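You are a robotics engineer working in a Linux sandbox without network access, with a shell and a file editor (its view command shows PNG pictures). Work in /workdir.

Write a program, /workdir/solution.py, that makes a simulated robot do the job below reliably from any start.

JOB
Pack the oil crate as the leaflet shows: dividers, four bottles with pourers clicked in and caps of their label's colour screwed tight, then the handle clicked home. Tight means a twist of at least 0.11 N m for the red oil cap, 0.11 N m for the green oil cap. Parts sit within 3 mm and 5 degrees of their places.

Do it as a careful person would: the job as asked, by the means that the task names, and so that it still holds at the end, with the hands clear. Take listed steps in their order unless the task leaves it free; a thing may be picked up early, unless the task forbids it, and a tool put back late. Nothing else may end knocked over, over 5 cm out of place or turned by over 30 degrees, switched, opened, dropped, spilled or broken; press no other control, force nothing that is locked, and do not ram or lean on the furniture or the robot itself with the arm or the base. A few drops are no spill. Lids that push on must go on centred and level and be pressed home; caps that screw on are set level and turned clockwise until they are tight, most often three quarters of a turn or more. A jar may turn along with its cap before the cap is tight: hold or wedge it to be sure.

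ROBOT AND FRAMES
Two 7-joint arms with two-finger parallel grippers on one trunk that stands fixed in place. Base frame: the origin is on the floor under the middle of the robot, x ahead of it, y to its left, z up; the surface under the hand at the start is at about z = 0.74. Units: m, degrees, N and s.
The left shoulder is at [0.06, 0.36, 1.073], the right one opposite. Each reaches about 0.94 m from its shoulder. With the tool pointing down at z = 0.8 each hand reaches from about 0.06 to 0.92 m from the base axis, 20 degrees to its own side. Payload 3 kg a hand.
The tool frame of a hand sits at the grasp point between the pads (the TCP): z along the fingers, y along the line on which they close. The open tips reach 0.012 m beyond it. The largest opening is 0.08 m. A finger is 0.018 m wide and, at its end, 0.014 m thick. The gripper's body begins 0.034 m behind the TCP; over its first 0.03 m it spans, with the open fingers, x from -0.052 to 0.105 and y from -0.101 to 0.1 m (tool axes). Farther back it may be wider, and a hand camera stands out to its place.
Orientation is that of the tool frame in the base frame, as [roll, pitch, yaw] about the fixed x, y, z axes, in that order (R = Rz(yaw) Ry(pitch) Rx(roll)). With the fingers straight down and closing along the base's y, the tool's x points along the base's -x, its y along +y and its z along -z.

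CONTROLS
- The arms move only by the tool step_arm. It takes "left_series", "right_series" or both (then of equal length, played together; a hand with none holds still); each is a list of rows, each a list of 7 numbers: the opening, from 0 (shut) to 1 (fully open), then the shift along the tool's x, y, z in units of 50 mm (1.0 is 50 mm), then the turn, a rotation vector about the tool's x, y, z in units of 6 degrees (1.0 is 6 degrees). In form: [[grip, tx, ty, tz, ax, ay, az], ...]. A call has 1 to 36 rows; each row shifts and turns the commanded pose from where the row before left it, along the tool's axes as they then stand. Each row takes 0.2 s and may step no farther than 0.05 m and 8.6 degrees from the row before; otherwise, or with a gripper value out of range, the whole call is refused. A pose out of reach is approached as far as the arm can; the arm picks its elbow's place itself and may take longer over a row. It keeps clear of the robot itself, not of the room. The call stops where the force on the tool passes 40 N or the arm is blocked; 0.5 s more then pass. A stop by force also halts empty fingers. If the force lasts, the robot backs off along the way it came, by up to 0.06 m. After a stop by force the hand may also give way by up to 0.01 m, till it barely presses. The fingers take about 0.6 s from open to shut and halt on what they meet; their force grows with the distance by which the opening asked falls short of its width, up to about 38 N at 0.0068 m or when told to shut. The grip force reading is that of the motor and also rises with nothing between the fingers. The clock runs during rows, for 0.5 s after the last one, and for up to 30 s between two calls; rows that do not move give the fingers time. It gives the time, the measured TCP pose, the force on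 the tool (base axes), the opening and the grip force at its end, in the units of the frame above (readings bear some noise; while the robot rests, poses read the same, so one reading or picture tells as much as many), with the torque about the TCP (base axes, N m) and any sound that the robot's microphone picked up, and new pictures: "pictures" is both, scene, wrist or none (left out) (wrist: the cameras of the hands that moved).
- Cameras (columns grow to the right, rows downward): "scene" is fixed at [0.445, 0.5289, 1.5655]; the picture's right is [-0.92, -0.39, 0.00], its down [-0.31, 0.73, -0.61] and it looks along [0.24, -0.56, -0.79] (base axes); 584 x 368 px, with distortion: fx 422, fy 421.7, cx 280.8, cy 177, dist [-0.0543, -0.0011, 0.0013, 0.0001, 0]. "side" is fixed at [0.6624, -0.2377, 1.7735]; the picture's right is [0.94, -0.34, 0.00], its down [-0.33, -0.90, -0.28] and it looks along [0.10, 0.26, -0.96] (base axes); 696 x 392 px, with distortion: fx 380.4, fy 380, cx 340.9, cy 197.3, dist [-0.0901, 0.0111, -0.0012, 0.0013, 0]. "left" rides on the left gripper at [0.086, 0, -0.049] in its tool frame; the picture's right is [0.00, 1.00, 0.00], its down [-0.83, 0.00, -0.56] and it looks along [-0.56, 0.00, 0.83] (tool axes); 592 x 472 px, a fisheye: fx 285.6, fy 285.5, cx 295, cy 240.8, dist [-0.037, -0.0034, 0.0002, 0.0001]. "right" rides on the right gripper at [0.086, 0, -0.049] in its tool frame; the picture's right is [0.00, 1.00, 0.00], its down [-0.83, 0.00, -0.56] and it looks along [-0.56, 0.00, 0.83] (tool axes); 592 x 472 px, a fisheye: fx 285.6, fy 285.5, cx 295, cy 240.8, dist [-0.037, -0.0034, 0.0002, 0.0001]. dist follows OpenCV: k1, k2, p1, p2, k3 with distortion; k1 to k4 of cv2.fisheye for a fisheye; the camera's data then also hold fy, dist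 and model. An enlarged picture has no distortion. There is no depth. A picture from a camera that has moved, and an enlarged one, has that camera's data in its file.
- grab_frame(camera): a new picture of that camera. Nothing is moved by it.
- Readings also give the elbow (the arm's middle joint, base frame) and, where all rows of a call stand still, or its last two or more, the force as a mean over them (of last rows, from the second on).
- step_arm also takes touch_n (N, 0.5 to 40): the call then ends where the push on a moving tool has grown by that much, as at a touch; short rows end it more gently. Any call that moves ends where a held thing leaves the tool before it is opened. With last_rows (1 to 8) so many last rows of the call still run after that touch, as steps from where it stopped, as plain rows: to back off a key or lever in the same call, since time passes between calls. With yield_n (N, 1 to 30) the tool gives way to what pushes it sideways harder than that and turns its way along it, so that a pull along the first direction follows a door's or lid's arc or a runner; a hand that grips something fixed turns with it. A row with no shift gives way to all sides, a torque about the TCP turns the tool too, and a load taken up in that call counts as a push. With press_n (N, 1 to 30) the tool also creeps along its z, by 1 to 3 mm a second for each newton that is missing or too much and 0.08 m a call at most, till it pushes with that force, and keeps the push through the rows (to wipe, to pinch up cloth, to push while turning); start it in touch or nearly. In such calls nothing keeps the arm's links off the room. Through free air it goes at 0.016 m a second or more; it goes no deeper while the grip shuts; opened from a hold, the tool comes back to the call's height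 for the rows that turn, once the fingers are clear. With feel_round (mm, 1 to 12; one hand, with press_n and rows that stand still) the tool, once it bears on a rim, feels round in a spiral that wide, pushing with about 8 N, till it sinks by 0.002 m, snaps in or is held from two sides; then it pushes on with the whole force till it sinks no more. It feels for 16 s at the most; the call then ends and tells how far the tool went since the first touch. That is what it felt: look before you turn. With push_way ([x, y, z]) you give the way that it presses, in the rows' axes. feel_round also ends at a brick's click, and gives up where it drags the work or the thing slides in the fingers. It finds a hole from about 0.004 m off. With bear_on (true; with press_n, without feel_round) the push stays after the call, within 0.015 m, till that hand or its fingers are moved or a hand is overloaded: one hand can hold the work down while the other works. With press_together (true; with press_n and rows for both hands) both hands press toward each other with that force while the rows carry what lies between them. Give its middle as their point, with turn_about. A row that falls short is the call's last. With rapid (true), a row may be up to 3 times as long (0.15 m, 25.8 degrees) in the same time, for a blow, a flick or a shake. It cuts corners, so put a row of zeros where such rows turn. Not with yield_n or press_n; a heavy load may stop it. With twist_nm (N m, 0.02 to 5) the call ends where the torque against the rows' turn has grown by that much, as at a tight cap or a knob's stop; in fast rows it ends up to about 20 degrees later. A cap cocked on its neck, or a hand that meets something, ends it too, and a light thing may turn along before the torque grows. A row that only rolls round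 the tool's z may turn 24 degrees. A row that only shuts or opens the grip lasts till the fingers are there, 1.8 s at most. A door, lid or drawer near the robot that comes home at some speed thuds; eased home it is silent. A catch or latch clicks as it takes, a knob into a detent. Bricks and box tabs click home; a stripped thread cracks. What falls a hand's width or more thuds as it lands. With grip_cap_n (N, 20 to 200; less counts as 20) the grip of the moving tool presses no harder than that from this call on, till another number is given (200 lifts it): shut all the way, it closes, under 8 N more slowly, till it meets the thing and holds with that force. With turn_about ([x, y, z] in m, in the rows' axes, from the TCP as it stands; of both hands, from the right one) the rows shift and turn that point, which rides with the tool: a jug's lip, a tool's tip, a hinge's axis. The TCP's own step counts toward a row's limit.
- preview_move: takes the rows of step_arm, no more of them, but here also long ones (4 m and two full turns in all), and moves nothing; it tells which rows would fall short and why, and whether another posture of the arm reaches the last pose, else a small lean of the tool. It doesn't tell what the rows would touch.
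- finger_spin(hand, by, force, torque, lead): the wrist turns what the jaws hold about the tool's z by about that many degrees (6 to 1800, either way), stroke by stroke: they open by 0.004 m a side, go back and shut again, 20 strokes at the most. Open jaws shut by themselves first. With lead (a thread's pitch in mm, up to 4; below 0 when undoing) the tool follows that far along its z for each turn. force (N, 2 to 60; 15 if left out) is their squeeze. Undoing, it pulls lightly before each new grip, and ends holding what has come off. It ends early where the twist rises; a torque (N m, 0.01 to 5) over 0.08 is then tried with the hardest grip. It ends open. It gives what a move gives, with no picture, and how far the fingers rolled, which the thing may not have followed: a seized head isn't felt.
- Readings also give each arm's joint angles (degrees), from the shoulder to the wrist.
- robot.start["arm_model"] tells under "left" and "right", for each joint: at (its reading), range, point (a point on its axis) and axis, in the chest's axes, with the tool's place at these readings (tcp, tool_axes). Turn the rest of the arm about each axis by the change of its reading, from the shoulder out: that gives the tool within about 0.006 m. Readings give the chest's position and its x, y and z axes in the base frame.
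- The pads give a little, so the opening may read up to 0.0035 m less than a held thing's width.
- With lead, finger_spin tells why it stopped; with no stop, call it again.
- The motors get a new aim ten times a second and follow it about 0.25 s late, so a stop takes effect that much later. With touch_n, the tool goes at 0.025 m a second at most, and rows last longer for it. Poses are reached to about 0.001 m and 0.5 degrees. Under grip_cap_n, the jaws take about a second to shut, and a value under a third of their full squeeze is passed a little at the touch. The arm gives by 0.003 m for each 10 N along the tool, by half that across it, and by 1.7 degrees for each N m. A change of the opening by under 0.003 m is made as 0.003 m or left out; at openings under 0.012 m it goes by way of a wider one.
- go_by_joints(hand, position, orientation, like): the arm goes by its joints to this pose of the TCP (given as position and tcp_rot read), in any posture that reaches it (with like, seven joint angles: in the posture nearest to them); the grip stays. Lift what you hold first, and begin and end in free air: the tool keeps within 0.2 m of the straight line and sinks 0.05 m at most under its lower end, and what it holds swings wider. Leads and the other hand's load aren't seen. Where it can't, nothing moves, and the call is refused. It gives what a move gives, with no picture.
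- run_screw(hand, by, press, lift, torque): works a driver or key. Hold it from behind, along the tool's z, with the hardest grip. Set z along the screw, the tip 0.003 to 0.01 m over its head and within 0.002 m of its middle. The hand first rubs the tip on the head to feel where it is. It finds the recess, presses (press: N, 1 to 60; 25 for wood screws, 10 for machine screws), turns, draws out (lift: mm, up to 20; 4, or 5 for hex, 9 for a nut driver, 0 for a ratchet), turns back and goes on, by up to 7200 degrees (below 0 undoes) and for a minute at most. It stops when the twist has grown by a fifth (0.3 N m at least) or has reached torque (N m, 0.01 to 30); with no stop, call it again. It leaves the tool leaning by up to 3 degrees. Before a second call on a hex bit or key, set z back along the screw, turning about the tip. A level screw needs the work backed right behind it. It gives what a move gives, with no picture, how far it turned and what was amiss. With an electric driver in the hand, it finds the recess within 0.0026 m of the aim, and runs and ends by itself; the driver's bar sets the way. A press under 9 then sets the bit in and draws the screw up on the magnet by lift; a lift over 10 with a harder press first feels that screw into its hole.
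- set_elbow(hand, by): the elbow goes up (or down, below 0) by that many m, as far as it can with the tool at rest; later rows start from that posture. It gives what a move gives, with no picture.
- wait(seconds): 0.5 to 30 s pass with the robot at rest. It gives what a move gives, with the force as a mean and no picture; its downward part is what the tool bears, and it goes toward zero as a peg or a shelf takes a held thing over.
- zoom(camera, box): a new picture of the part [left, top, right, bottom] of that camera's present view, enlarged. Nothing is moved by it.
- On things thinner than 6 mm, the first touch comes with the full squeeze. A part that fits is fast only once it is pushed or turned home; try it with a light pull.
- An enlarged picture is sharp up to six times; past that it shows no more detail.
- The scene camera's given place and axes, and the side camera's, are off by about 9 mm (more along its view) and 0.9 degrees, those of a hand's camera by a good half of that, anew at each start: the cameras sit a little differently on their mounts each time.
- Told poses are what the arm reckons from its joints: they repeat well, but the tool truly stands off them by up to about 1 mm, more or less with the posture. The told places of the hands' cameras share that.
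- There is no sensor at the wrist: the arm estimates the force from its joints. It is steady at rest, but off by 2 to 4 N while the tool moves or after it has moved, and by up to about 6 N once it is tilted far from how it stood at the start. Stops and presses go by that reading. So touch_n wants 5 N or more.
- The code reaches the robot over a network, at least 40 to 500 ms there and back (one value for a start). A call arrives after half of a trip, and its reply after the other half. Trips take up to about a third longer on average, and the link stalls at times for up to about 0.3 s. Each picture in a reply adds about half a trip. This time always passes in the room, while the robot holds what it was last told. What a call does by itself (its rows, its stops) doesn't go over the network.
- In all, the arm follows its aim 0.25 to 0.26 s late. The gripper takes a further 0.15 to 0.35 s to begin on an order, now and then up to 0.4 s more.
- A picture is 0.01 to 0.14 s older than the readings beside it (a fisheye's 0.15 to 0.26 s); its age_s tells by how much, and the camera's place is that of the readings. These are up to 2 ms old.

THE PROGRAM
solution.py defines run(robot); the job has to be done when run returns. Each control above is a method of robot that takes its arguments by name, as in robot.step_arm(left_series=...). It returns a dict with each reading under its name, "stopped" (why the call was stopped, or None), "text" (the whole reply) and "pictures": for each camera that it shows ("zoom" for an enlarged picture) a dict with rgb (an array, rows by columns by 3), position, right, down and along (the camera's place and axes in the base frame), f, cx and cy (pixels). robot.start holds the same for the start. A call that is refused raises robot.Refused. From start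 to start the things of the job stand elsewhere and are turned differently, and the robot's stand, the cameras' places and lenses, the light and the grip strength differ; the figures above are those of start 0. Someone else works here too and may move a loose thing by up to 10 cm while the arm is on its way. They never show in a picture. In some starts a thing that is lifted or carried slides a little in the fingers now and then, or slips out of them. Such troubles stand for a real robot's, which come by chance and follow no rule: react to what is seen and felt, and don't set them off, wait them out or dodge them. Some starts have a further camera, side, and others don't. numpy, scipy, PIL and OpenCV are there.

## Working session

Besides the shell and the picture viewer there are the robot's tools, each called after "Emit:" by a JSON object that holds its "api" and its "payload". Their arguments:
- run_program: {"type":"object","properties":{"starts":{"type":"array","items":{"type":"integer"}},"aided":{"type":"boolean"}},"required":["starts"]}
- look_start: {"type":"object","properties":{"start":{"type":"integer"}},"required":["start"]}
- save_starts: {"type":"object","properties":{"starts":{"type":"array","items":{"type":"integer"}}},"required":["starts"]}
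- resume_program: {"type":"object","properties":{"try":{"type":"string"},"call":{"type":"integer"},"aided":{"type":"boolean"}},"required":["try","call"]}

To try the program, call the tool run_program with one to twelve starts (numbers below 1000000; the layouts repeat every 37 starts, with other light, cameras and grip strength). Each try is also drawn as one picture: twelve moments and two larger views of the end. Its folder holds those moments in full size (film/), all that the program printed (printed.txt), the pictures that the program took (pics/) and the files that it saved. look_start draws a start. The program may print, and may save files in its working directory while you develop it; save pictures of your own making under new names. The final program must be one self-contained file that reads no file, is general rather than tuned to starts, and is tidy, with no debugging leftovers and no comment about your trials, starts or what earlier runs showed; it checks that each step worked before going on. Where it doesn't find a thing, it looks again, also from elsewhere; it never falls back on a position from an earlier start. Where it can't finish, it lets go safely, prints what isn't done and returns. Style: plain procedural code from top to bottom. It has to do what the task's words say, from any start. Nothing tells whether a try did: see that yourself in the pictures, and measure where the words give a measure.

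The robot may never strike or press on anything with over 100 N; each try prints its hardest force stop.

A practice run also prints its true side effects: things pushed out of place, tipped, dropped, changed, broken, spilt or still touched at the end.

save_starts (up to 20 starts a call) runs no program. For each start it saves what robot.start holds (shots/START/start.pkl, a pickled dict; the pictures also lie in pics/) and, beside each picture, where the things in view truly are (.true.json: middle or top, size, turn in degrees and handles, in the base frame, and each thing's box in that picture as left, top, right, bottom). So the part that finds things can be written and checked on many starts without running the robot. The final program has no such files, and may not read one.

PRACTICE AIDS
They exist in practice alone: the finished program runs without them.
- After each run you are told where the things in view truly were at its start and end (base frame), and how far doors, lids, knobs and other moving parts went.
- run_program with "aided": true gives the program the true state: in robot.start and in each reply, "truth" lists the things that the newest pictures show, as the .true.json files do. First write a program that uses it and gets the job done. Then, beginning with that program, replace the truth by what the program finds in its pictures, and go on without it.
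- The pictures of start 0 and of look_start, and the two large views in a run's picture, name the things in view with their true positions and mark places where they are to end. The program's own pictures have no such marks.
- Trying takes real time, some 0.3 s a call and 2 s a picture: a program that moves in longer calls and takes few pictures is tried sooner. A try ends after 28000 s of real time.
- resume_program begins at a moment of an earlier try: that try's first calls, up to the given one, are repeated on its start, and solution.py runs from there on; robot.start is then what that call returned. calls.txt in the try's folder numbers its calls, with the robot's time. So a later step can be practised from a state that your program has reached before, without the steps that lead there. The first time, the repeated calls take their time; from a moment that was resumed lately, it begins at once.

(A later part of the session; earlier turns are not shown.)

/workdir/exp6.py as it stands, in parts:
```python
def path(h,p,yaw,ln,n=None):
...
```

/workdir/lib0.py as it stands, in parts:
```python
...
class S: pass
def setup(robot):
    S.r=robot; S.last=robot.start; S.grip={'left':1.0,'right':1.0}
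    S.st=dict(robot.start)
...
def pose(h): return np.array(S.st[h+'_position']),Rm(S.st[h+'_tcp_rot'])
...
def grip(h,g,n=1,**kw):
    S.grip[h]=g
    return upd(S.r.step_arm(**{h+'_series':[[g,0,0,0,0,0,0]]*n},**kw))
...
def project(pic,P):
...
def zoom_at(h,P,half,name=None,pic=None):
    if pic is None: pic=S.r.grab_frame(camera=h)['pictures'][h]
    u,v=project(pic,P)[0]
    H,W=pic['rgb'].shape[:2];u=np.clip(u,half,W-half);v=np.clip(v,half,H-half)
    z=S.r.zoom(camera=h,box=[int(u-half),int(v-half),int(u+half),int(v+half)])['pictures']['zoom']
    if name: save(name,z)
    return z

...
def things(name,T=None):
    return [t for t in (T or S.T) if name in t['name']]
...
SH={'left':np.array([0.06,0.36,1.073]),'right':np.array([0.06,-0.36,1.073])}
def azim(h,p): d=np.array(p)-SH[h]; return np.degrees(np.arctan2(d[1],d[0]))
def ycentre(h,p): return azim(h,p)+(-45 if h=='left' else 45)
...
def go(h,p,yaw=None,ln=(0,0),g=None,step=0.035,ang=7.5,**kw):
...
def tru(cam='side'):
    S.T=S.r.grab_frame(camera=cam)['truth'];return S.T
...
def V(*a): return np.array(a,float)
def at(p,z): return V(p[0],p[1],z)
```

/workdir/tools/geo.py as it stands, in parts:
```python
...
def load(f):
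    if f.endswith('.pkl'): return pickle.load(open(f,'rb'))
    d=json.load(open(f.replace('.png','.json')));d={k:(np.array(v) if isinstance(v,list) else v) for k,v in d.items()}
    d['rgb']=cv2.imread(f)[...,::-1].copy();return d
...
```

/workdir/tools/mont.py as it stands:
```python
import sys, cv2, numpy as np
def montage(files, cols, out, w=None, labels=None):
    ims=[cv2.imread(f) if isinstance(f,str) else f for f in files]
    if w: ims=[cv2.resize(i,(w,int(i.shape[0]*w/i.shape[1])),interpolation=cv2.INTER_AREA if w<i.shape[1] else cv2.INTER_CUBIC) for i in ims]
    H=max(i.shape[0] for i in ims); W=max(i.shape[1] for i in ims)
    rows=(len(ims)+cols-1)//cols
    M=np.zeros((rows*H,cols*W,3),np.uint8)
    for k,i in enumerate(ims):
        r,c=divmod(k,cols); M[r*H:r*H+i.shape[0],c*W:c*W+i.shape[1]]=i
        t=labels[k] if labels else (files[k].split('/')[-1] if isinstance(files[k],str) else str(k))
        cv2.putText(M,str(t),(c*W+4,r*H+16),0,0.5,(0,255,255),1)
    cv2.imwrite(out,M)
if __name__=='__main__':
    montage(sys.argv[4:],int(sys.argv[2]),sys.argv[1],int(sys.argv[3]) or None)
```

View /workdir/view/cl0.png

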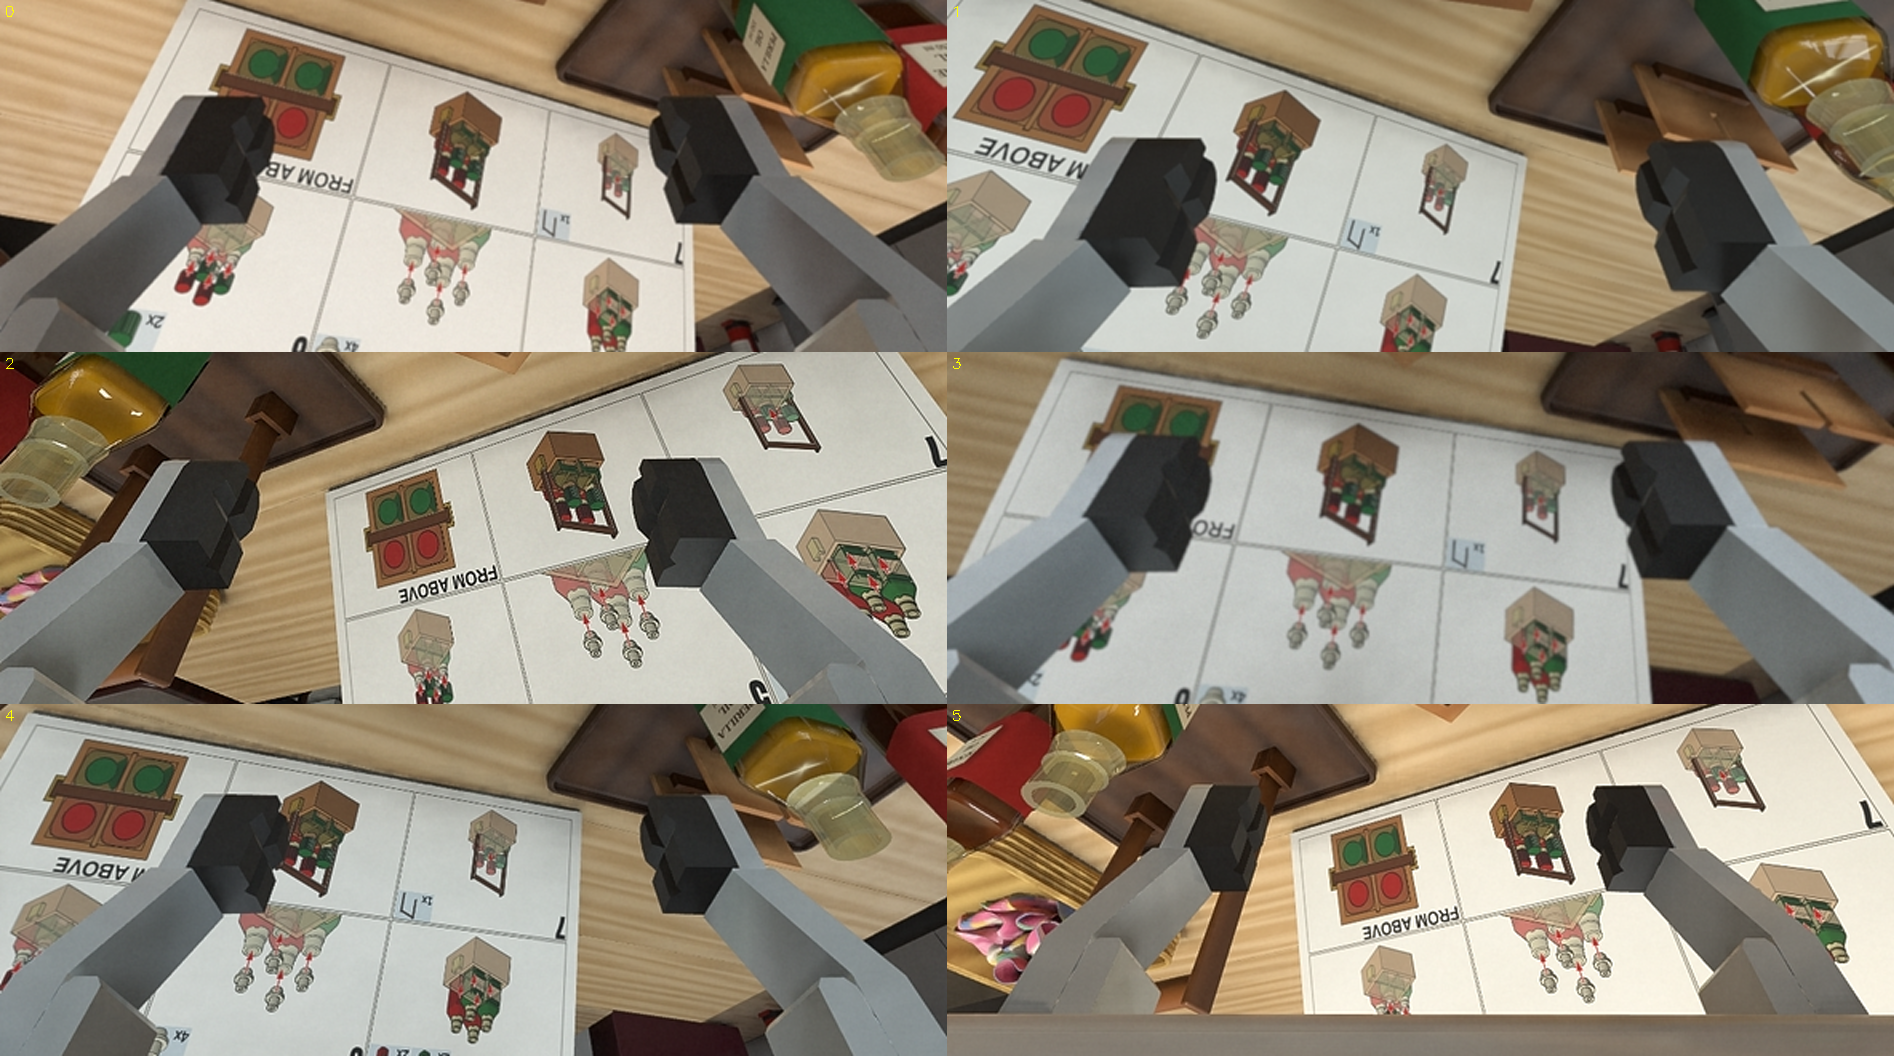

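```bash
mkdir -p /workdir/dev; cd /workdir; cat > dev/cal0.py <<'E'
import sys; sys.path.insert(0,'/workdir/tools')
from geo import *
import time
from scipy.optimize import least_squares
from scipy.spatial.transform import Rotation as Rot
def axes(p): return np.column_stack([p['right'],p['down'],p['along']])
def rays(p,uv):
    x=(uv[:,0]-p['cx'])/p['f'];y=(uv[:,1]-p['cy'])/p.get('fy',p['f'])
    if p.get('model')=='fisheye':
        td=np.hypot(x,y)+1e-12;k=p['dist'];th=td.copy()
        for _ in range(8): th=td/(1+k[0]*th**2+k[1]*th**4+k[2]*th**6+k[3]*th**8)
        return np.stack([x/td*np.sin(th),y/td*np.sin(th),np.cos(th)],1)
    v=np.stack([x,y,np.ones_like(x)],1);return v/np.linalg.norm(v,axis=1)[:,None]
sift=cv2.SIFT_create(contrastThreshold=0.01,edgeThreshold=8)
def feats(p,z=0.743,res=0.001,half=0.38):
    c=p['position'];xs=c[0]+np.arange(-half,half,res);ys=c[1]+np.arange(-half,half,res)
    X,Y=np.meshgrid(xs,ys);P=np.stack([X.ravel(),Y.ravel(),np.full(X.size,z)],1)
    uv=project(p,P).astype(np.float32).reshape(*X.shape,2)
    g=cv2.cvtColor(p['rgb'],cv2.COLOR_RGB2GRAY);g=(255*(g/255.)**0.6).astype(np.uint8)
    im=cv2.remap(g,uv[...,0],uv[...,1],cv2.INTER_CUBIC)
    m=(np.hypot(uv[...,0]-p['cx'],uv[...,1]-p['cy'])<270)&(uv[...,1]>6)&(uv[...,1]<300)
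    kp,de=sift.detectAndCompute(im,m.astype(np.uint8))
    q=np.array([k.pt for k in kp])-0.25;sz=np.array([k.size for k in kp]);an=np.array([k.angle for k in kp])
    P=np.stack([xs[0]+q[:,0]*res,ys[0]+q[:,1]*res,np.full(len(q),z)],1)
    return P,rays(p,project(p,P)),de,sz,an
def matches(F,V):
    out=[]
    for i in range(len(F)):
        for j in range(i):
            a,b=F[i],F[j]
            ms=cv2.BFMatcher().knnMatch(a[2],b[2],k=2)
            for m,n in ms:
                k,l=m.queryIdx,m.trainIdx
                if m.distance<0.85*n.distance and np.linalg.norm(a[0][k]-b[0][l])<0.04 and abs((a[4][k]-b[4][l]+180)%360-180)<20 and max(a[3][k],b[3][l])<14:
                    out.append((i,j,a[1][k],b[1][l]))
    return out
def solve(V,M):
    I=np.array([m[0] for m in M]);J=np.array([m[1] for m in M]);A=np.array([m[2] for m in M]);B=np.array([m[3] for m in M])
    hs=np.array([v[0]=='right' for v in V]).astype(int);R0=np.array([axes(v[1]) for v in V]);C0=np.array([v[1]['position'] for v in V])
    def geom(x):
        x=x.reshape(2,6);R=R0@Rot.from_rotvec(x[hs,3:]).as_matrix();C=C0+np.einsum('nij,nj->ni',R0,x[hs,:3])
        a=np.einsum('nij,nj->ni',R[I],A);b=np.einsum('nij,nj->ni',R[J],B);n=np.cross(a,b);s=np.linalg.norm(n,axis=1);d=C[J]-C[I]
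        gap=(d*n).sum(1)/s;ta=(np.cross(d,b)*n).sum(1)/s**2
        return gap,C[I]+a*ta[:,None],s
    x=np.zeros(12)
    for sc in (0.004,0.0015,0.0005):
        r=least_squares(lambda x:np.r_[geom(x)[0]/sc,x/np.tile([.01]*3+[.02]*3,2)],x,loss='cauchy',x_scale=0.003);x=r.x
    gap,P,s=geom(x)
    sd=np.sqrt(np.diag(np.linalg.inv(r.jac.T@r.jac)))
    return x,gap,P,s,sd
if __name__=='__main__':
  for s in [0,1,2,3,4,6,7,8,9,10,11,12]:
    d=pickle.load(open(f'/workdir/runs/014_start{s}/survey.pkl','rb'));V=d['views'];t=time.time()
    F=[feats(v[1]) for v in V];M=matches(F,V);x,gap,P,sn,sd=solve(V,M)
    ok=(abs(gap)<0.001)&(sn>0.3);z=P[ok,2]
    print(s,len(M),(abs(gap)<0.001).sum(),'mad %.2f'%(1e3*np.median(abs(gap))),np.round(x*1e3,1),np.round(sd*1e3,1)[:6],'z %.4f'%np.median(z[abs(z-0.742)<0.01]),'%.1fs'%(time.time()-t))
E
python3 dev/cal0.py
```

```text
0 591 286 mad 1.05 [ -4.9   3.  -13.3  -0.4  -3.2  -7.5  -1.6  -1.    5.7   2.2  -3.9  -7.8] [0.3 0.7 0.6 0.9 0.6 0.5] z 0.7422 3.6s
1 486 243 mad 1.01 [ 3.3  7.3 -4.7  2.2  0.2  6.3  1.9  0.3  5.  -5.3  1.3 -2.6] [0.3 0.7 0.5 1.1 0.7 0.6] z 0.7433 2.8s
2 547 319 mad 0.74 [ -4.7   1.3  -7.4  -3.7   5.3   9.4  -1.1  -5.3  15.8  -2.5   4.3 -10.3] [0.2 0.8 0.7 0.9 0.6 0.5] z 0.7400 2.9s
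3 994 479 mad 1.08 [ -0.4   1.3 -12.5  -4.9  -0.1   8.1   1.1   1.5   2.   -4.9  -0.9 -15. ] [0.4 0.6 0.4 1.2 0.8 0.6] z 0.7430 5.8s
4 680 408 mad 0.68 [  6.2  -3.    5.3   2.5   0.7   5.    4.  -11.3   6.3  -1.8   0.3  16. ] [0.3 0.7 0.6 1.1 0.7 0.7] z 0.7413 4.1s
6 568 260 mad 1.20 [  1.7   4.8  -1.3   0.9  -0.3   3.4   6.    8.6   7.2   2.8 -11.1 -14.2] [0.4 0.7 0.6 1.1 1.1 0.8] z 0.7468 3.2s
7 851 496 mad 0.67 [-4.   0.5 -3.7  0.4  1.1 -3.5  1.7  6.8 -5.9  3.8  5.4 -2.4] [0.5 0.7 0.5 1.4 1.2 1. ] z 0.7480 4.9s
8 594 301 mad 0.95 [ -0.2  -5.1  13.3  -2.5   7.    4.7   3.1   0.1  -2.9 -14.7   1.6  -4.8] [0.4 0.7 0.5 1.4 1.  0.8] z 0.7444 3.8s
9 581 261 mad 1.32 [ -2.2   2.  -18.   -3.5   0.1  -0.9   4.1   5.   -3.5  -0.3   1.7  -0.1] [0.3 0.6 0.5 1.  0.7 0.7] z 0.7473 3.5s
10 685 365 mad 0.90 [  1.5   6.1  -5.7   2.6  -6.2   0.7   2.9   3.7 -12.5   5.7   5.8  -9.3] [0.3 0.6 0.5 1.  0.8 0.6] z 0.7436 3.3s
11 474 198 mad 1.27 [  0.9   2.1   3.    4.2 -18.8   4.3   1.3   2.7   5.4   0.4   3.   -2.6] [0.4 0.9 0.6 1.5 1.1 0.8] z 0.7416 3.2s
12 351 140 mad 1.39 [ -0.5   5.    9.4   8.6  -8.5  -7.8   3.8  -3.2  -8.9 -10.8   9.4  -0.6] [0.3 0.9 0.7 1.2 0.9 0.8] z 0.7405 2.6s
```

```bash
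cd /workdir; cat > dev/cal1.py <<'E'
from cal0 import *
def solve2(V,M,per,intr):
    I=np.array([m[0] for m in M]);J=np.array([m[1] for m in M]);A=np.array([m[2] for m in M]);B=np.array([m[3] for m in M])
    hs=np.array([v[0]=='right' for v in V]).astype(int);R0=np.array([axes(v[1]) for v in V]);C0=np.array([v[1]['position'] for v in V])
    def warp(A,k):
        th=np.arccos(A[:,2]);t2=th*(1+k[:,0]+k[:,1]*th**2);u=A[:,:2]/np.sin(th)[:,None]*t2[:,None]+k[:,2:4];t=np.linalg.norm(u,axis=1)
        return np.c_[u/t[:,None]*np.sin(t)[:,None],np.cos(t)]
    def geom(x):
        k=x[12:20].reshape(2,4);e=x[20:].reshape(-1,6);x=x[:12].reshape(2,6)[hs]+e
        R=R0@Rot.from_rotvec(x[:,3:]).as_matrix();C=C0+np.einsum('nij,nj->ni',R0,x[:,:3])
        a=np.einsum('nij,nj->ni',R[I],warp(A,k[hs[I]]));b=np.einsum('nij,nj->ni',R[J],warp(B,k[hs[J]]));n=np.cross(a,b);s=np.linalg.norm(n,axis=1);d=C[J]-C[I]
        gap=(d*n).sum(1)/s;ta=(np.cross(d,b)*n).sum(1)/s**2
        return gap,C[I]+a*ta[:,None],s
    x=np.zeros(80);pr=np.r_[np.tile([.01]*3+[.02]*3,2),[intr]*8,np.tile([per]*3+[per*3]*3,10)]
    for sc in (0.004,0.0015,0.0005):
        r=least_squares(lambda x:np.r_[geom(x)[0]/sc,x/pr],x,loss='cauchy',x_scale=pr,max_nfev=30);x=r.x
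    return (x,)+geom(x)
for s in [0,1,9,12]:
    d=pickle.load(open(f'/workdir/runs/014_start{s}/survey.pkl','rb'));V=d['views'];t=time.time()
    F=[feats(v[1]) for v in V];M=matches(F,V)
    for per,intr in [(1e-6,1e-6),(1e-3,1e-6),(1e-6,0.02),(1e-3,0.02)]:
        x,gap,P,sn=solve2(V,M,per,intr)
        print(s,per,intr,len(M),(abs(gap)<0.0005).sum(),'mad %.2f'%(1e3*np.median(abs(gap))),np.round(x[:12]*1e3,1).tolist(),np.round(x[12:20]*1e3,0).tolist(),np.round(x[20:].reshape(-1,6).std(0)*1e3,1).tolist())
E
cd dev; python3 cal1.py
```

```text
0 1e-06 1e-06 591 200 mad 1.05 [-4.9, 3.0, -13.3, -0.4, -3.2, -7.5, -1.6, -1.0, 5.7, 2.2, -3.9, -7.8] [0.0, 0.0, -0.0, -0.0, -0.0, 0.0, -0.0, 0.0] [0.0, 0.0, 0.0, 0.0, 0.0, 0.0]
0 0.001 1e-06 591 231 mad 0.85 [-5.7, 8.0, -18.4, -2.8, 1.9, -12.8, -1.4, 3.6, 0.1, -4.4, -3.6, -7.2] [0.0, 0.0, 0.0, -0.0, -0.0, 0.0, -0.0, 0.0] [0.8, 1.1, 0.4, 4.6, 3.1, 2.6]
0 1e-06 0.02 591 206 mad 1.09 [-5.0, 0.3, -10.5, -3.0, -5.3, -8.1, -1.6, -6.7, 7.9, 12.0, -0.1, -8.4] [4.0, 2.0, 3.0, 2.0, 1.0, 3.0, -4.0, 20.0] [0.0, 0.0, 0.0, 0.0, 0.0, 0.0]
0 0.001 0.02 591 242 mad 0.78 [-5.0, 10.3, -16.8, -13.8, -12.0, -9.9, -0.8, 0.1, 1.5, 15.5, 20.3, -9.9] [1.0, 3.0, 11.0, -11.0, 2.0, 9.0, -24.0, 31.0] [2.5, 1.1, 0.7, 1.3, 4.9, 4.4]
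1 1e-06 1e-06 486 157 mad 1.01 [3.3, 7.3, -4.7, 2.2, 0.2, 6.3, 1.9, 0.3, 5.0, -5.3, 1.3, -2.6] [-0.0, -0.0, -0.0, -0.0, -0.0, -0.0, 0.0, 0.0] [0.0, 0.0, 0.0, 0.0, 0.0, 0.0]
1 0.001 1e-06 486 185 mad 0.94 [2.9, 6.2, -3.5, 2.6, 2.5, 3.9, 2.5, -2.2, 6.6, -7.6, -1.6, 3.5] [-0.0, -0.0, -0.0, -0.0, -0.0, -0.0, 0.0, 0.0] [0.3, 0.6, 0.5, 0.9, 0.7, 2.7]
1 1e-06 0.02 486 162 mad 0.98 [3.6, 9.4, -6.4, -2.3, 7.5, 7.3, 2.2, 0.2, 4.4, 5.5, -9.2, -5.6] [-4.0, -0.0, -8.0, -9.0, -1.0, -1.0, 10.0, 11.0] [0.0, 0.0, 0.0, 0.0, 0.0, 0.0]
1 0.001 0.02 486 194 mad 0.89 [2.7, 9.7, -6.2, 2.1, 5.4, 2.7, 2.7, -1.0, 5.2, 19.5, -13.6, -2.7] [-3.0, -0.0, -2.0, -1.0, 6.0, 4.0, 13.0, 37.0] [0.4, 1.0, 0.7, 0.9, 1.0, 1.2]
9 1e-06 1e-06 581 166 mad 1.32 [-2.2, 2.0, -18.0, -3.5, 0.1, -0.9, 4.1, 5.0, -3.5, -0.3, 1.7, -0.1] [0.0, 0.0, -0.0, 0.0, -0.0, 0.0, -0.0, 0.0] [0.0, 0.0, 0.0, 0.0, 0.0, 0.0]
9 0.001 1e-06 581 232 mad 0.87 [-2.4, 7.4, -20.2, -6.1, 1.4, -1.1, 4.5, 7.0, -3.7, -3.0, -2.6, 9.3] [0.0, -0.0, -0.0, -0.0, -0.0, 0.0, -0.0, 0.0] [1.6, 1.3, 1.0, 3.8, 1.0, 3.7]
9 1e-06 0.02 581 189 mad 1.18 [-2.0, -1.4, -15.6, 4.8, 3.1, 0.3, 5.1, 2.0, -1.7, 8.3, 31.2, 1.6] [5.0, 2.0, -4.0, 19.0, 2.0, 6.0, -31.0, 16.0] [0.0, 0.0, 0.0, 0.0, 0.0, 0.0]
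9 0.001 0.02 581 238 mad 0.76 [-3.2, 10.9, -21.7, -19.7, 6.9, -3.6, 7.1, -2.9, -2.1, 9.0, 19.1, -1.5] [-6.0, -3.0, -4.0, -26.0, -15.0, 14.0, -15.0, 26.0] [3.1, 2.0, 1.0, 4.8, 3.6, 3.2]
12 1e-06 1e-06 351 86 mad 1.39 [-0.5, 5.0, 9.4, 8.6, -8.5, -7.9, 3.8, -3.2, -8.9, -10.8, 9.4, -0.6] [0.0, -0.0, -0.0, 0.0, -0.0, -0.0, -0.0, 0.0] [0.0, 0.0, 0.0, 0.0, 0.0, 0.0]
12 0.001 1e-06 351 127 mad 1.16 [0.1, 9.7, 5.0, 8.2, -11.8, -3.9, 6.1, -4.6, -8.5, -14.8, 4.5, 3.6] [0.0, -0.0, -0.0, -0.0, -0.0, 0.0, 0.0, -0.0] [0.3, 1.1, 0.5, 0.9, 1.9, 4.9]
12 1e-06 0.02 351 101 mad 1.30 [-0.2, 3.6, 11.2, 14.4, 0.7, -6.8, 4.4, 2.7, -14.4, -18.3, 28.6, 1.7] [3.0, 0.0, -10.0, 9.0, -11.0, 0.0, -20.0, -21.0] [0.0, 0.0, 0.0, 0.0, 0.0, 0.0]
12 0.001 0.02 351 130 mad 1.04 [0.0, 14.8, 3.3, -3.4, 9.5, -6.5, 1.9, -2.6, -6.5, -10.8, 5.8, 4.9] [-3.0, -2.0, -19.0, -22.0, 2.0, -4.0, 7.0, 2.0] [0.3, 0.9, 2.1, 0.7, 1.1, 1.2]
```

```bash
cd /workdir; cat > exp7.py <<'E'
def fingers(h,out,tag):
    pic=S.r.grab_frame(camera=h)['pictures'][h];p,R=pose(h);w=S.st[h+'_gripper_width']
    if tag=='open':
        out['fing'].append((h,w,pic,p,R))
        out['fing'].append((h,w,zoom_at(h,p,200,None,pic),p,R))
    if w>0.03:
        for s in (-1,1): out['fing'].append((h,w,zoom_at(h,p+R@[0.005,s*(w/2+0.012),-0.012],75,None,pic),p,R))
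    else: out['fing'].append((h,w,zoom_at(h,p+R@[0.005,0,-0.012],90,None,pic),p,R))
def run(robot):
    setup(robot); S.T=robot.start['truth'];out={'crate':[],'truth':S.T,'fing':[]}
    c=V(*things('gift')[0]['centre'])
    h=min(SH,key=lambda h:np.linalg.norm(SH[h]-c));o='left' if h=='right' else 'right'
    go(o,SH[o]+[0.4,0,0.03],0)
    y=azim(h,c);yc=ycentre(h,c);go(h,at(c,1.03),y)
    for dy,z,ln,back in [(0,0.94,0,0.0),(90,0.96,0,0.0),(0,1.04,0,0.05),(-90,0.96,0,0),(-140,0.96,0,0),(0,0.97,-20,-0.04),(0,0.97,20,0.09)]:
        yy=y+(dy if h=='left' else -dy)
        go(h,at(c,z)-uv(yy)*back,yy,uv(yy)[:2]*ln);r=grip(h,1,2,pictures='wrist');pic=r['pictures'][h]
        out['crate'].append((h,pic,zoom_at(h,at(c,0.8),120,None,pic),)+pose(h))
    go(h,at(c,0.95),y);grip(h,1,2);fingers(h,out,'open')
    grip(h,0.5,1);grip(h,0.5,2);fingers(h,out,'mid');grip(h,0.2,1);grip(h,0.2,2);fingers(h,out,'shut')
    out['truth2']=tru(h)
    pickle.dump(out,open('cal.pkl','wb'))
E
cat lib0.py exp7.py > solution.py
```

```text
(no output)
```

Emit:
{"api": "run_program", "payload": {"starts": [0,1,2,3,9,12], "aided": true}}

```text
start 0: the program ran to its end; ended at 51 s after 39 calls; force stops 0; side effects: none; picture: runs/015_start0/film.png
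truly, at the start (base frame, m): oil gift crate middle [0.769, 0.006, 0.773], turned 13.0 degrees; slotted divider middle [0.845, 0.235, 0.773], turned -90.0 degrees; slotted divider middle [0.89, 0.235, 0.773], turned -90.0 degrees; sesame oil bottle middle [0.794, 0.297, 0.809], turned -57.0 degrees; sesame oil bottle middle [0.782, -0.293, 0.809], turned -61.0 degrees; perilla oil bottle middle [0.796, 0.209, 0.809], turned 26.0 degrees; perilla oil bottle middle [0.768, -0.216, 0.809], turned -88.0 degrees; oil pourer middle [0.697, 0.311, 0.756], turned 63.0 degrees; red oil cap middle [0.731, 0.143, 0.76], turned -2.0 degrees; oil pourer middle [0.669, -0.283, 0.756], turned 30.0 degrees; red oil cap middle [0.687, -0.187, 0.76], turned 29.0 degrees; oil pourer middle [0.606, 0.212, 0.751], turned 109.0 degrees; green oil cap middle [0.647, 0.305, 0.76], turned -5.0 degrees; oil pourer middle [0.698, -0.24, 0.756], turned -88.0 degrees; green oil cap middle [0.696, -0.347, 0.76], turned 168.0 degrees; crate handle middle [0.879, -0.263, 0.825], turned -88.0 degrees
truly, at the end (base frame, m): oil gift crate middle [0.769, 0.006, 0.773], turned 13.0 degrees; slotted divider middle [0.845, 0.235, 0.773], turned -90.0 degrees; slotted divider middle [0.89, 0.235, 0.773], turned -90.0 degrees; sesame oil bottle middle [0.794, 0.297, 0.809], turned -57.0 degrees; sesame oil bottle middle [0.782, -0.293, 0.809], turned -61.0 degrees; perilla oil bottle middle [0.796, 0.209, 0.809], turned 26.0 degrees; perilla oil bottle middle [0.768, -0.216, 0.809], turned -88.0 degrees; oil pourer middle [0.697, 0.311, 0.756], turned 63.0 degrees; red oil cap middle [0.731, 0.143, 0.76], turned -2.0 degrees; oil pourer middle [0.669, -0.283, 0.756], turned 30.0 degrees; red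 oil cap middle [0.687, -0.187, 0.76], turned 29.0 degrees; oil pourer middle [0.606, 0.212, 0.751], turned 109.0 degrees; green oil cap middle [0.647, 0.305, 0.76], turned -5.0 degrees; oil pourer middle [0.698, -0.24, 0.756], turned -88.0 degrees; green oil cap middle [0.696, -0.347, 0.76], turned 168.0 degrees; crate handle middle [0.879, -0.263, 0.825], turned -88.0 degrees

start 1: the program ran to its end; ended at 39 s after 39 calls; force stops 0; side effects: none; picture: runs/015_start1/film.png
truly, at the start (base frame, m): oil gift crate middle [0.775, -0.036, 0.773], turned 8.0 degrees; slotted divider middle [0.845, 0.235, 0.773], turned -90.0 degrees; slotted divider middle [0.89, 0.235, 0.773], turned -90.0 degrees; sesame oil bottle middle [0.791, 0.284, 0.809], turned -55.0 degrees; sesame oil bottle middle [0.806, -0.286, 0.809], turned 61.0 degrees; perilla oil bottle middle [0.792, 0.179, 0.809], turned 33.0 degrees; perilla oil bottle middle [0.801, -0.182, 0.809], turned 46.0 degrees; oil pourer middle [0.7, 0.263, 0.756], turned -90.0 degrees; red oil cap middle [0.654, 0.2, 0.76], turned 135.0 degrees; oil pourer middle [0.695, -0.287, 0.756], turned -89.0 degrees; red oil cap middle [0.663, -0.175, 0.76], turned -89.0 degrees; oil pourer middle [0.719, 0.182, 0.756], turned -169.0 degrees; green oil cap middle [0.603, 0.269, 0.755], turned -14.0 degrees; oil pourer middle [0.694, -0.231, 0.756], turned -89.0 degrees; green oil cap middle [0.811, -0.42, 0.755], turned 86.0 degrees; crate handle middle [0.875, -0.254, 0.825], turned -89.0 degrees
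truly, at the end (base frame, m): oil gift crate middle [0.775, -0.036, 0.773], turned 8.0 degrees; slotted divider middle [0.845, 0.235, 0.773], turned -90.0 degrees; slotted divider middle [0.89, 0.235, 0.773], turned -90.0 degrees; sesame oil bottle middle [0.791, 0.284, 0.809], turned -55.0 degrees; sesame oil bottle middle [0.806, -0.286, 0.809], turned 61.0 degrees; perilla oil bottle middle [0.792, 0.179, 0.809], turned 33.0 degrees; perilla oil bottle middle [0.801, -0.182, 0.809], turned 46.0 degrees; oil pourer middle [0.7, 0.263, 0.756], turned -90.0 degrees; red oil cap middle [0.654, 0.2, 0.76], turned 135.0 degrees; oil pourer middle [0.695, -0.287, 0.756], turned -89.0 degrees; red oil cap middle [0.663, -0.175, 0.76], turned -89.0 degrees; oil pourer middle [0.719, 0.182, 0.756], turned -169.0 degrees; green oil cap middle [0.603, 0.269, 0.755], turned -14.0 degrees; oil pourer middle [0.694, -0.231, 0.756], turned -89.0 degrees; green oil cap middle [0.811, -0.42, 0.755], turned 86.0 degrees; crate handle middle [0.875, -0.254, 0.825], turned -89.0 degrees

start 2: the program ran to its end; ended at 41 s after 39 calls; force stops 0; side effects: none; picture: runs/015_start2/film.png
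truly, at the start (base frame, m): oil gift crate middle [0.705, -0.045, 0.773], turned -74.0 degrees; slotted divider middle [0.795, 0.218, 0.773], turned -87.0 degrees; slotted divider middle [0.84, 0.22, 0.773], turned -87.0 degrees; sesame oil bottle middle [0.726, 0.226, 0.809], turned -109.0 degrees; sesame oil bottle middle [0.755, -0.36, 0.809], turned -39.0 degrees; perilla oil bottle middle [0.7, 0.143, 0.809], turned 128.0 degrees; perilla oil bottle middle [0.744, -0.24, 0.809], turned -90.0 degrees; oil pourer middle [0.584, 0.316, 0.756], turned 117.0 degrees; red oil cap middle [0.625, 0.123, 0.76], turned -87.0 degrees; oil pourer middle [0.687, -0.376, 0.756], turned 102.0 degrees; red oil cap middle [0.66, -0.245, 0.76], turned -128.0 degrees; oil pourer middle [0.604, 0.187, 0.756], turned -63.0 degrees; green oil cap middle [0.649, 0.291, 0.76], turned -167.0 degrees; oil pourer middle [0.648, -0.39, 0.756], turned 174.0 degrees; green oil cap middle [0.678, -0.472, 0.755], turned -168.0 degrees; crate handle middle [0.83, -0.325, 0.825], turned -90.0 degrees
truly, at the end (base frame, m): oil gift crate middle [0.705, -0.045, 0.773], turned -74.0 degrees; slotted divider middle [0.795, 0.218, 0.773], turned -87.0 degrees; slotted divider middle [0.84, 0.22, 0.773], turned -87.0 degrees; sesame oil bottle middle [0.726, 0.226, 0.809], turned -109.0 degrees; sesame oil bottle middle [0.755, -0.36, 0.809], turned -39.0 degrees; perilla oil bottle middle [0.7, 0.143, 0.809], turned 128.0 degrees; perilla oil bottle middle [0.744, -0.24, 0.809], turned -90.0 degrees; oil pourer middle [0.584, 0.316, 0.756], turned 117.0 degrees; red oil cap middle [0.625, 0.123, 0.76], turned -87.0 degrees; oil pourer middle [0.687, -0.376, 0.756], turned 102.0 degrees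; red oil cap middle [0.66, -0.245, 0.76], turned -128.0 degrees; oil pourer middle [0.604, 0.187, 0.756], turned -63.0 degrees; green oil cap middle [0.649, 0.291, 0.76], turned -167.0 degrees; oil pourer middle [0.648, -0.39, 0.756], turned 174.0 degrees; green oil cap middle [0.678, -0.472, 0.755], turned -168.0 degrees; crate handle middle [0.83, -0.325, 0.825], turned -90.0 degrees

start 3: the program ran to its end; ended at 43 s after 39 calls; force stops 0; side effects: none; picture: runs/015_start3/film.png
truly, at the start (base frame, m): oil gift crate middle [0.579, -0.15, 0.773], turned 176.0 degrees; slotted divider middle [0.698, 0.113, 0.773], turned -91.0 degrees; slotted divider middle [0.743, 0.112, 0.773], turned -91.0 degrees; sesame oil bottle middle [0.624, 0.164, 0.809], turned -91.0 degrees; sesame oil bottle middle [0.62, -0.425, 0.809], turned -90.0 degrees; perilla oil bottle middle [0.641, 0.075, 0.809], turned 124.0 degrees; perilla oil bottle middle [0.587, -0.308, 0.809], turned -49.0 degrees; oil pourer middle [0.524, 0.168, 0.756], turned -14.0 degrees; red oil cap middle [0.456, 0.113, 0.755], turned 100.0 degrees; oil pourer middle [0.587, -0.374, 0.756], turned -10.0 degrees; red oil cap middle [0.515, -0.321, 0.76], turned 82.0 degrees; oil pourer middle [0.454, 0.04, 0.751], turned 80.0 degrees; green oil cap middle [0.61, 0.282, 0.755], turned -60.0 degrees; oil pourer middle [0.527, -0.39, 0.756], turned 35.0 degrees; green oil cap middle [0.552, -0.462, 0.76], turned -169.0 degrees; crate handle middle [0.73, -0.375, 0.825], turned -90.0 degrees
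truly, at the end (base frame, m): oil gift crate middle [0.579, -0.15, 0.773], turned 176.0 degrees; slotted divider middle [0.698, 0.113, 0.773], turned -91.0 degrees; slotted divider middle [0.743, 0.112, 0.773], turned -91.0 degrees; sesame oil bottle middle [0.624, 0.164, 0.809], turned -91.0 degrees; sesame oil bottle middle [0.62, -0.425, 0.809], turned -90.0 degrees; perilla oil bottle middle [0.641, 0.075, 0.809], turned 124.0 degrees; perilla oil bottle middle [0.587, -0.308, 0.809], turned -49.0 degrees; oil pourer middle [0.524, 0.168, 0.756], turned -14.0 degrees; red oil cap middle [0.456, 0.113, 0.755], turned 100.0 degrees; oil pourer middle [0.587, -0.374, 0.756], turned -10.0 degrees; red oil cap middle [0.515, -0.321, 0.76], turned 82.0 degrees; oil pourer middle [0.454, 0.04, 0.751], turned 80.0 degrees; green oil cap middle [0.61, 0.282, 0.755], turned -60.0 degrees; oil pourer middle [0.527, -0.39, 0.756], turned 35.0 degrees; green oil cap middle [0.552, -0.462, 0.76], turned -169.0 degrees; crate handle middle [0.73, -0.375, 0.825], turned -90.0 degrees

start 9: the program ran to its end; ended at 59 s after 39 calls; force stops 0; side effects: none; picture: runs/015_start9/film.png
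truly, at the start (base frame, m): oil gift crate middle [0.764, 0.02, 0.773], turned -60.0 degrees; slotted divider middle [0.841, 0.279, 0.773], turned -88.0 degrees; slotted divider middle [0.886, 0.28, 0.773], turned -88.0 degrees; sesame oil bottle middle [0.779, 0.314, 0.809], turned 141.0 degrees; sesame oil bottle middle [0.77, -0.275, 0.809], turned -90.0 degrees; perilla oil bottle middle [0.795, 0.227, 0.809], turned -118.0 degrees; perilla oil bottle middle [0.754, -0.141, 0.809], turned 152.0 degrees; oil pourer middle [0.642, 0.43, 0.751], turned 68.0 degrees; red oil cap middle [0.715, 0.212, 0.76], turned -38.0 degrees; oil pourer middle [0.685, -0.266, 0.756], turned -60.0 degrees; red oil cap middle [0.769, -0.211, 0.76], turned -24.0 degrees; oil pourer middle [0.632, 0.244, 0.756], turned -92.0 degrees; green oil cap middle [0.698, 0.301, 0.76], turned 10.0 degrees; oil pourer middle [0.7, -0.197, 0.756], turned -90.0 degrees; green oil cap middle [0.605, -0.087, 0.755], turned -1.0 degrees; crate handle middle [0.88, -0.225, 0.825], turned -90.0 degrees
truly, at the end (base frame, m): oil gift crate middle [0.764, 0.02, 0.773], turned -60.0 degrees; slotted divider middle [0.841, 0.279, 0.773], turned -88.0 degrees; slotted divider middle [0.886, 0.28, 0.773], turned -88.0 degrees; sesame oil bottle middle [0.779, 0.314, 0.809], turned 141.0 degrees; sesame oil bottle middle [0.77, -0.275, 0.809], turned -90.0 degrees; perilla oil bottle middle [0.795, 0.227, 0.809], turned -118.0 degrees; perilla oil bottle middle [0.754, -0.141, 0.809], turned 152.0 degrees; oil pourer middle [0.642, 0.43, 0.751], turned 68.0 degrees; red oil cap middle [0.715, 0.212, 0.76], turned -38.0 degrees; oil pourer middle [0.685, -0.266, 0.756], turned -60.0 degrees;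 red oil cap middle [0.769, -0.211, 0.76], turned -24.0 degrees; oil pourer middle [0.632, 0.244, 0.756], turned -92.0 degrees; green oil cap middle [0.698, 0.301, 0.76], turned 10.0 degrees; oil pourer middle [0.7, -0.197, 0.756], turned -90.0 degrees; green oil cap middle [0.605, -0.087, 0.755], turned -1.0 degrees; crate handle middle [0.88, -0.225, 0.825], turned -90.0 degrees

start 12: the program ran to its end; ended at 47 s after 39 calls; force stops 0; side effects: none; picture: runs/015_start12/film.png
truly, at the start (base frame, m): oil gift crate middle [0.705, -0.019, 0.773], turned -17.0 degrees; slotted divider middle [0.846, 0.23, 0.773], turned -90.0 degrees; slotted divider middle [0.891, 0.23, 0.773], turned -90.0 degrees; sesame oil bottle middle [0.752, 0.303, 0.809], turned -10.0 degrees; sesame oil bottle middle [0.764, -0.316, 0.809], turned -89.0 degrees; perilla oil bottle middle [0.772, 0.167, 0.809], turned 98.0 degrees; perilla oil bottle middle [0.79, -0.179, 0.809], turned -108.0 degrees; oil pourer middle [0.674, 0.286, 0.756], turned -72.0 degrees; red oil cap middle [0.598, 0.136, 0.755], turned -1.0 degrees; oil pourer middle [0.683, -0.238, 0.756], turned -140.0 degrees; red oil cap middle [0.662, -0.183, 0.76], turned -89.0 degrees; oil pourer middle [0.646, 0.231, 0.756], turned -39.0 degrees; green oil cap middle [0.603, 0.297, 0.755], turned -22.0 degrees; oil pourer middle [0.777, -0.241, 0.756], turned 86.0 degrees; green oil cap middle [0.692, -0.36, 0.76], turned -121.0 degrees; crate handle middle [0.873, -0.265, 0.825], turned -89.0 degrees
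truly, at the end (base frame, m): oil gift crate middle [0.705, -0.019, 0.773], turned -17.0 degrees; slotted divider middle [0.846, 0.23, 0.773], turned -90.0 degrees; slotted divider middle [0.891, 0.23, 0.773], turned -90.0 degrees; sesame oil bottle middle [0.752, 0.303, 0.809], turned -10.0 degrees; sesame oil bottle middle [0.764, -0.316, 0.809], turned -89.0 degrees; perilla oil bottle middle [0.772, 0.167, 0.809], turned 98.0 degrees; perilla oil bottle middle [0.79, -0.179, 0.809], turned -108.0 degrees; oil pourer middle [0.674, 0.286, 0.756], turned -72.0 degrees; red oil cap middle [0.598, 0.136, 0.755], turned -1.0 degrees; oil pourer middle [0.683, -0.238, 0.756], turned -140.0 degrees; red oil cap middle [0.662, -0.183, 0.76], turned -89.0 degrees; oil pourer middle [0.646, 0.231, 0.756], turned -39.0 degrees; green oil cap middle [0.603, 0.297, 0.755], turned -22.0 degrees; oil pourer middle [0.777, -0.241, 0.756], turned 86.0 degrees; green oil cap middle [0.692, -0.36, 0.76], turned -121.0 degrees; crate handle middle [0.873, -0.265, 0.825], turned -89.0 degrees
```

```bash
cd /workdir; cat > /tmp/v.py <<'E'
import sys; sys.path.insert(0,'tools')
from geo import *
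d=pickle.load(open(f'runs/015_start1/cal.pkl','rb'))
ims=[f[2]['rgb'][...,::-1].copy() for f in d['fing'][1:]]
ims=[(255*(i/255.)**0.6).astype(np.uint8) for i in ims]
for i in ims:
    for k in range(0,592,50): cv2.line(i,(k,0),(k,6),(0,255,255));cv2.line(i,(0,k),(6,k),(0,255,255))
montage(ims,3,'view/f.png',None)
print([f[1] for f in d['fing']])
E
python3 /tmp/v.py
```

```text
[0.0801, 0.0801, 0.0801, 0.0801, 0.04, 0.04, 0.0161]
```

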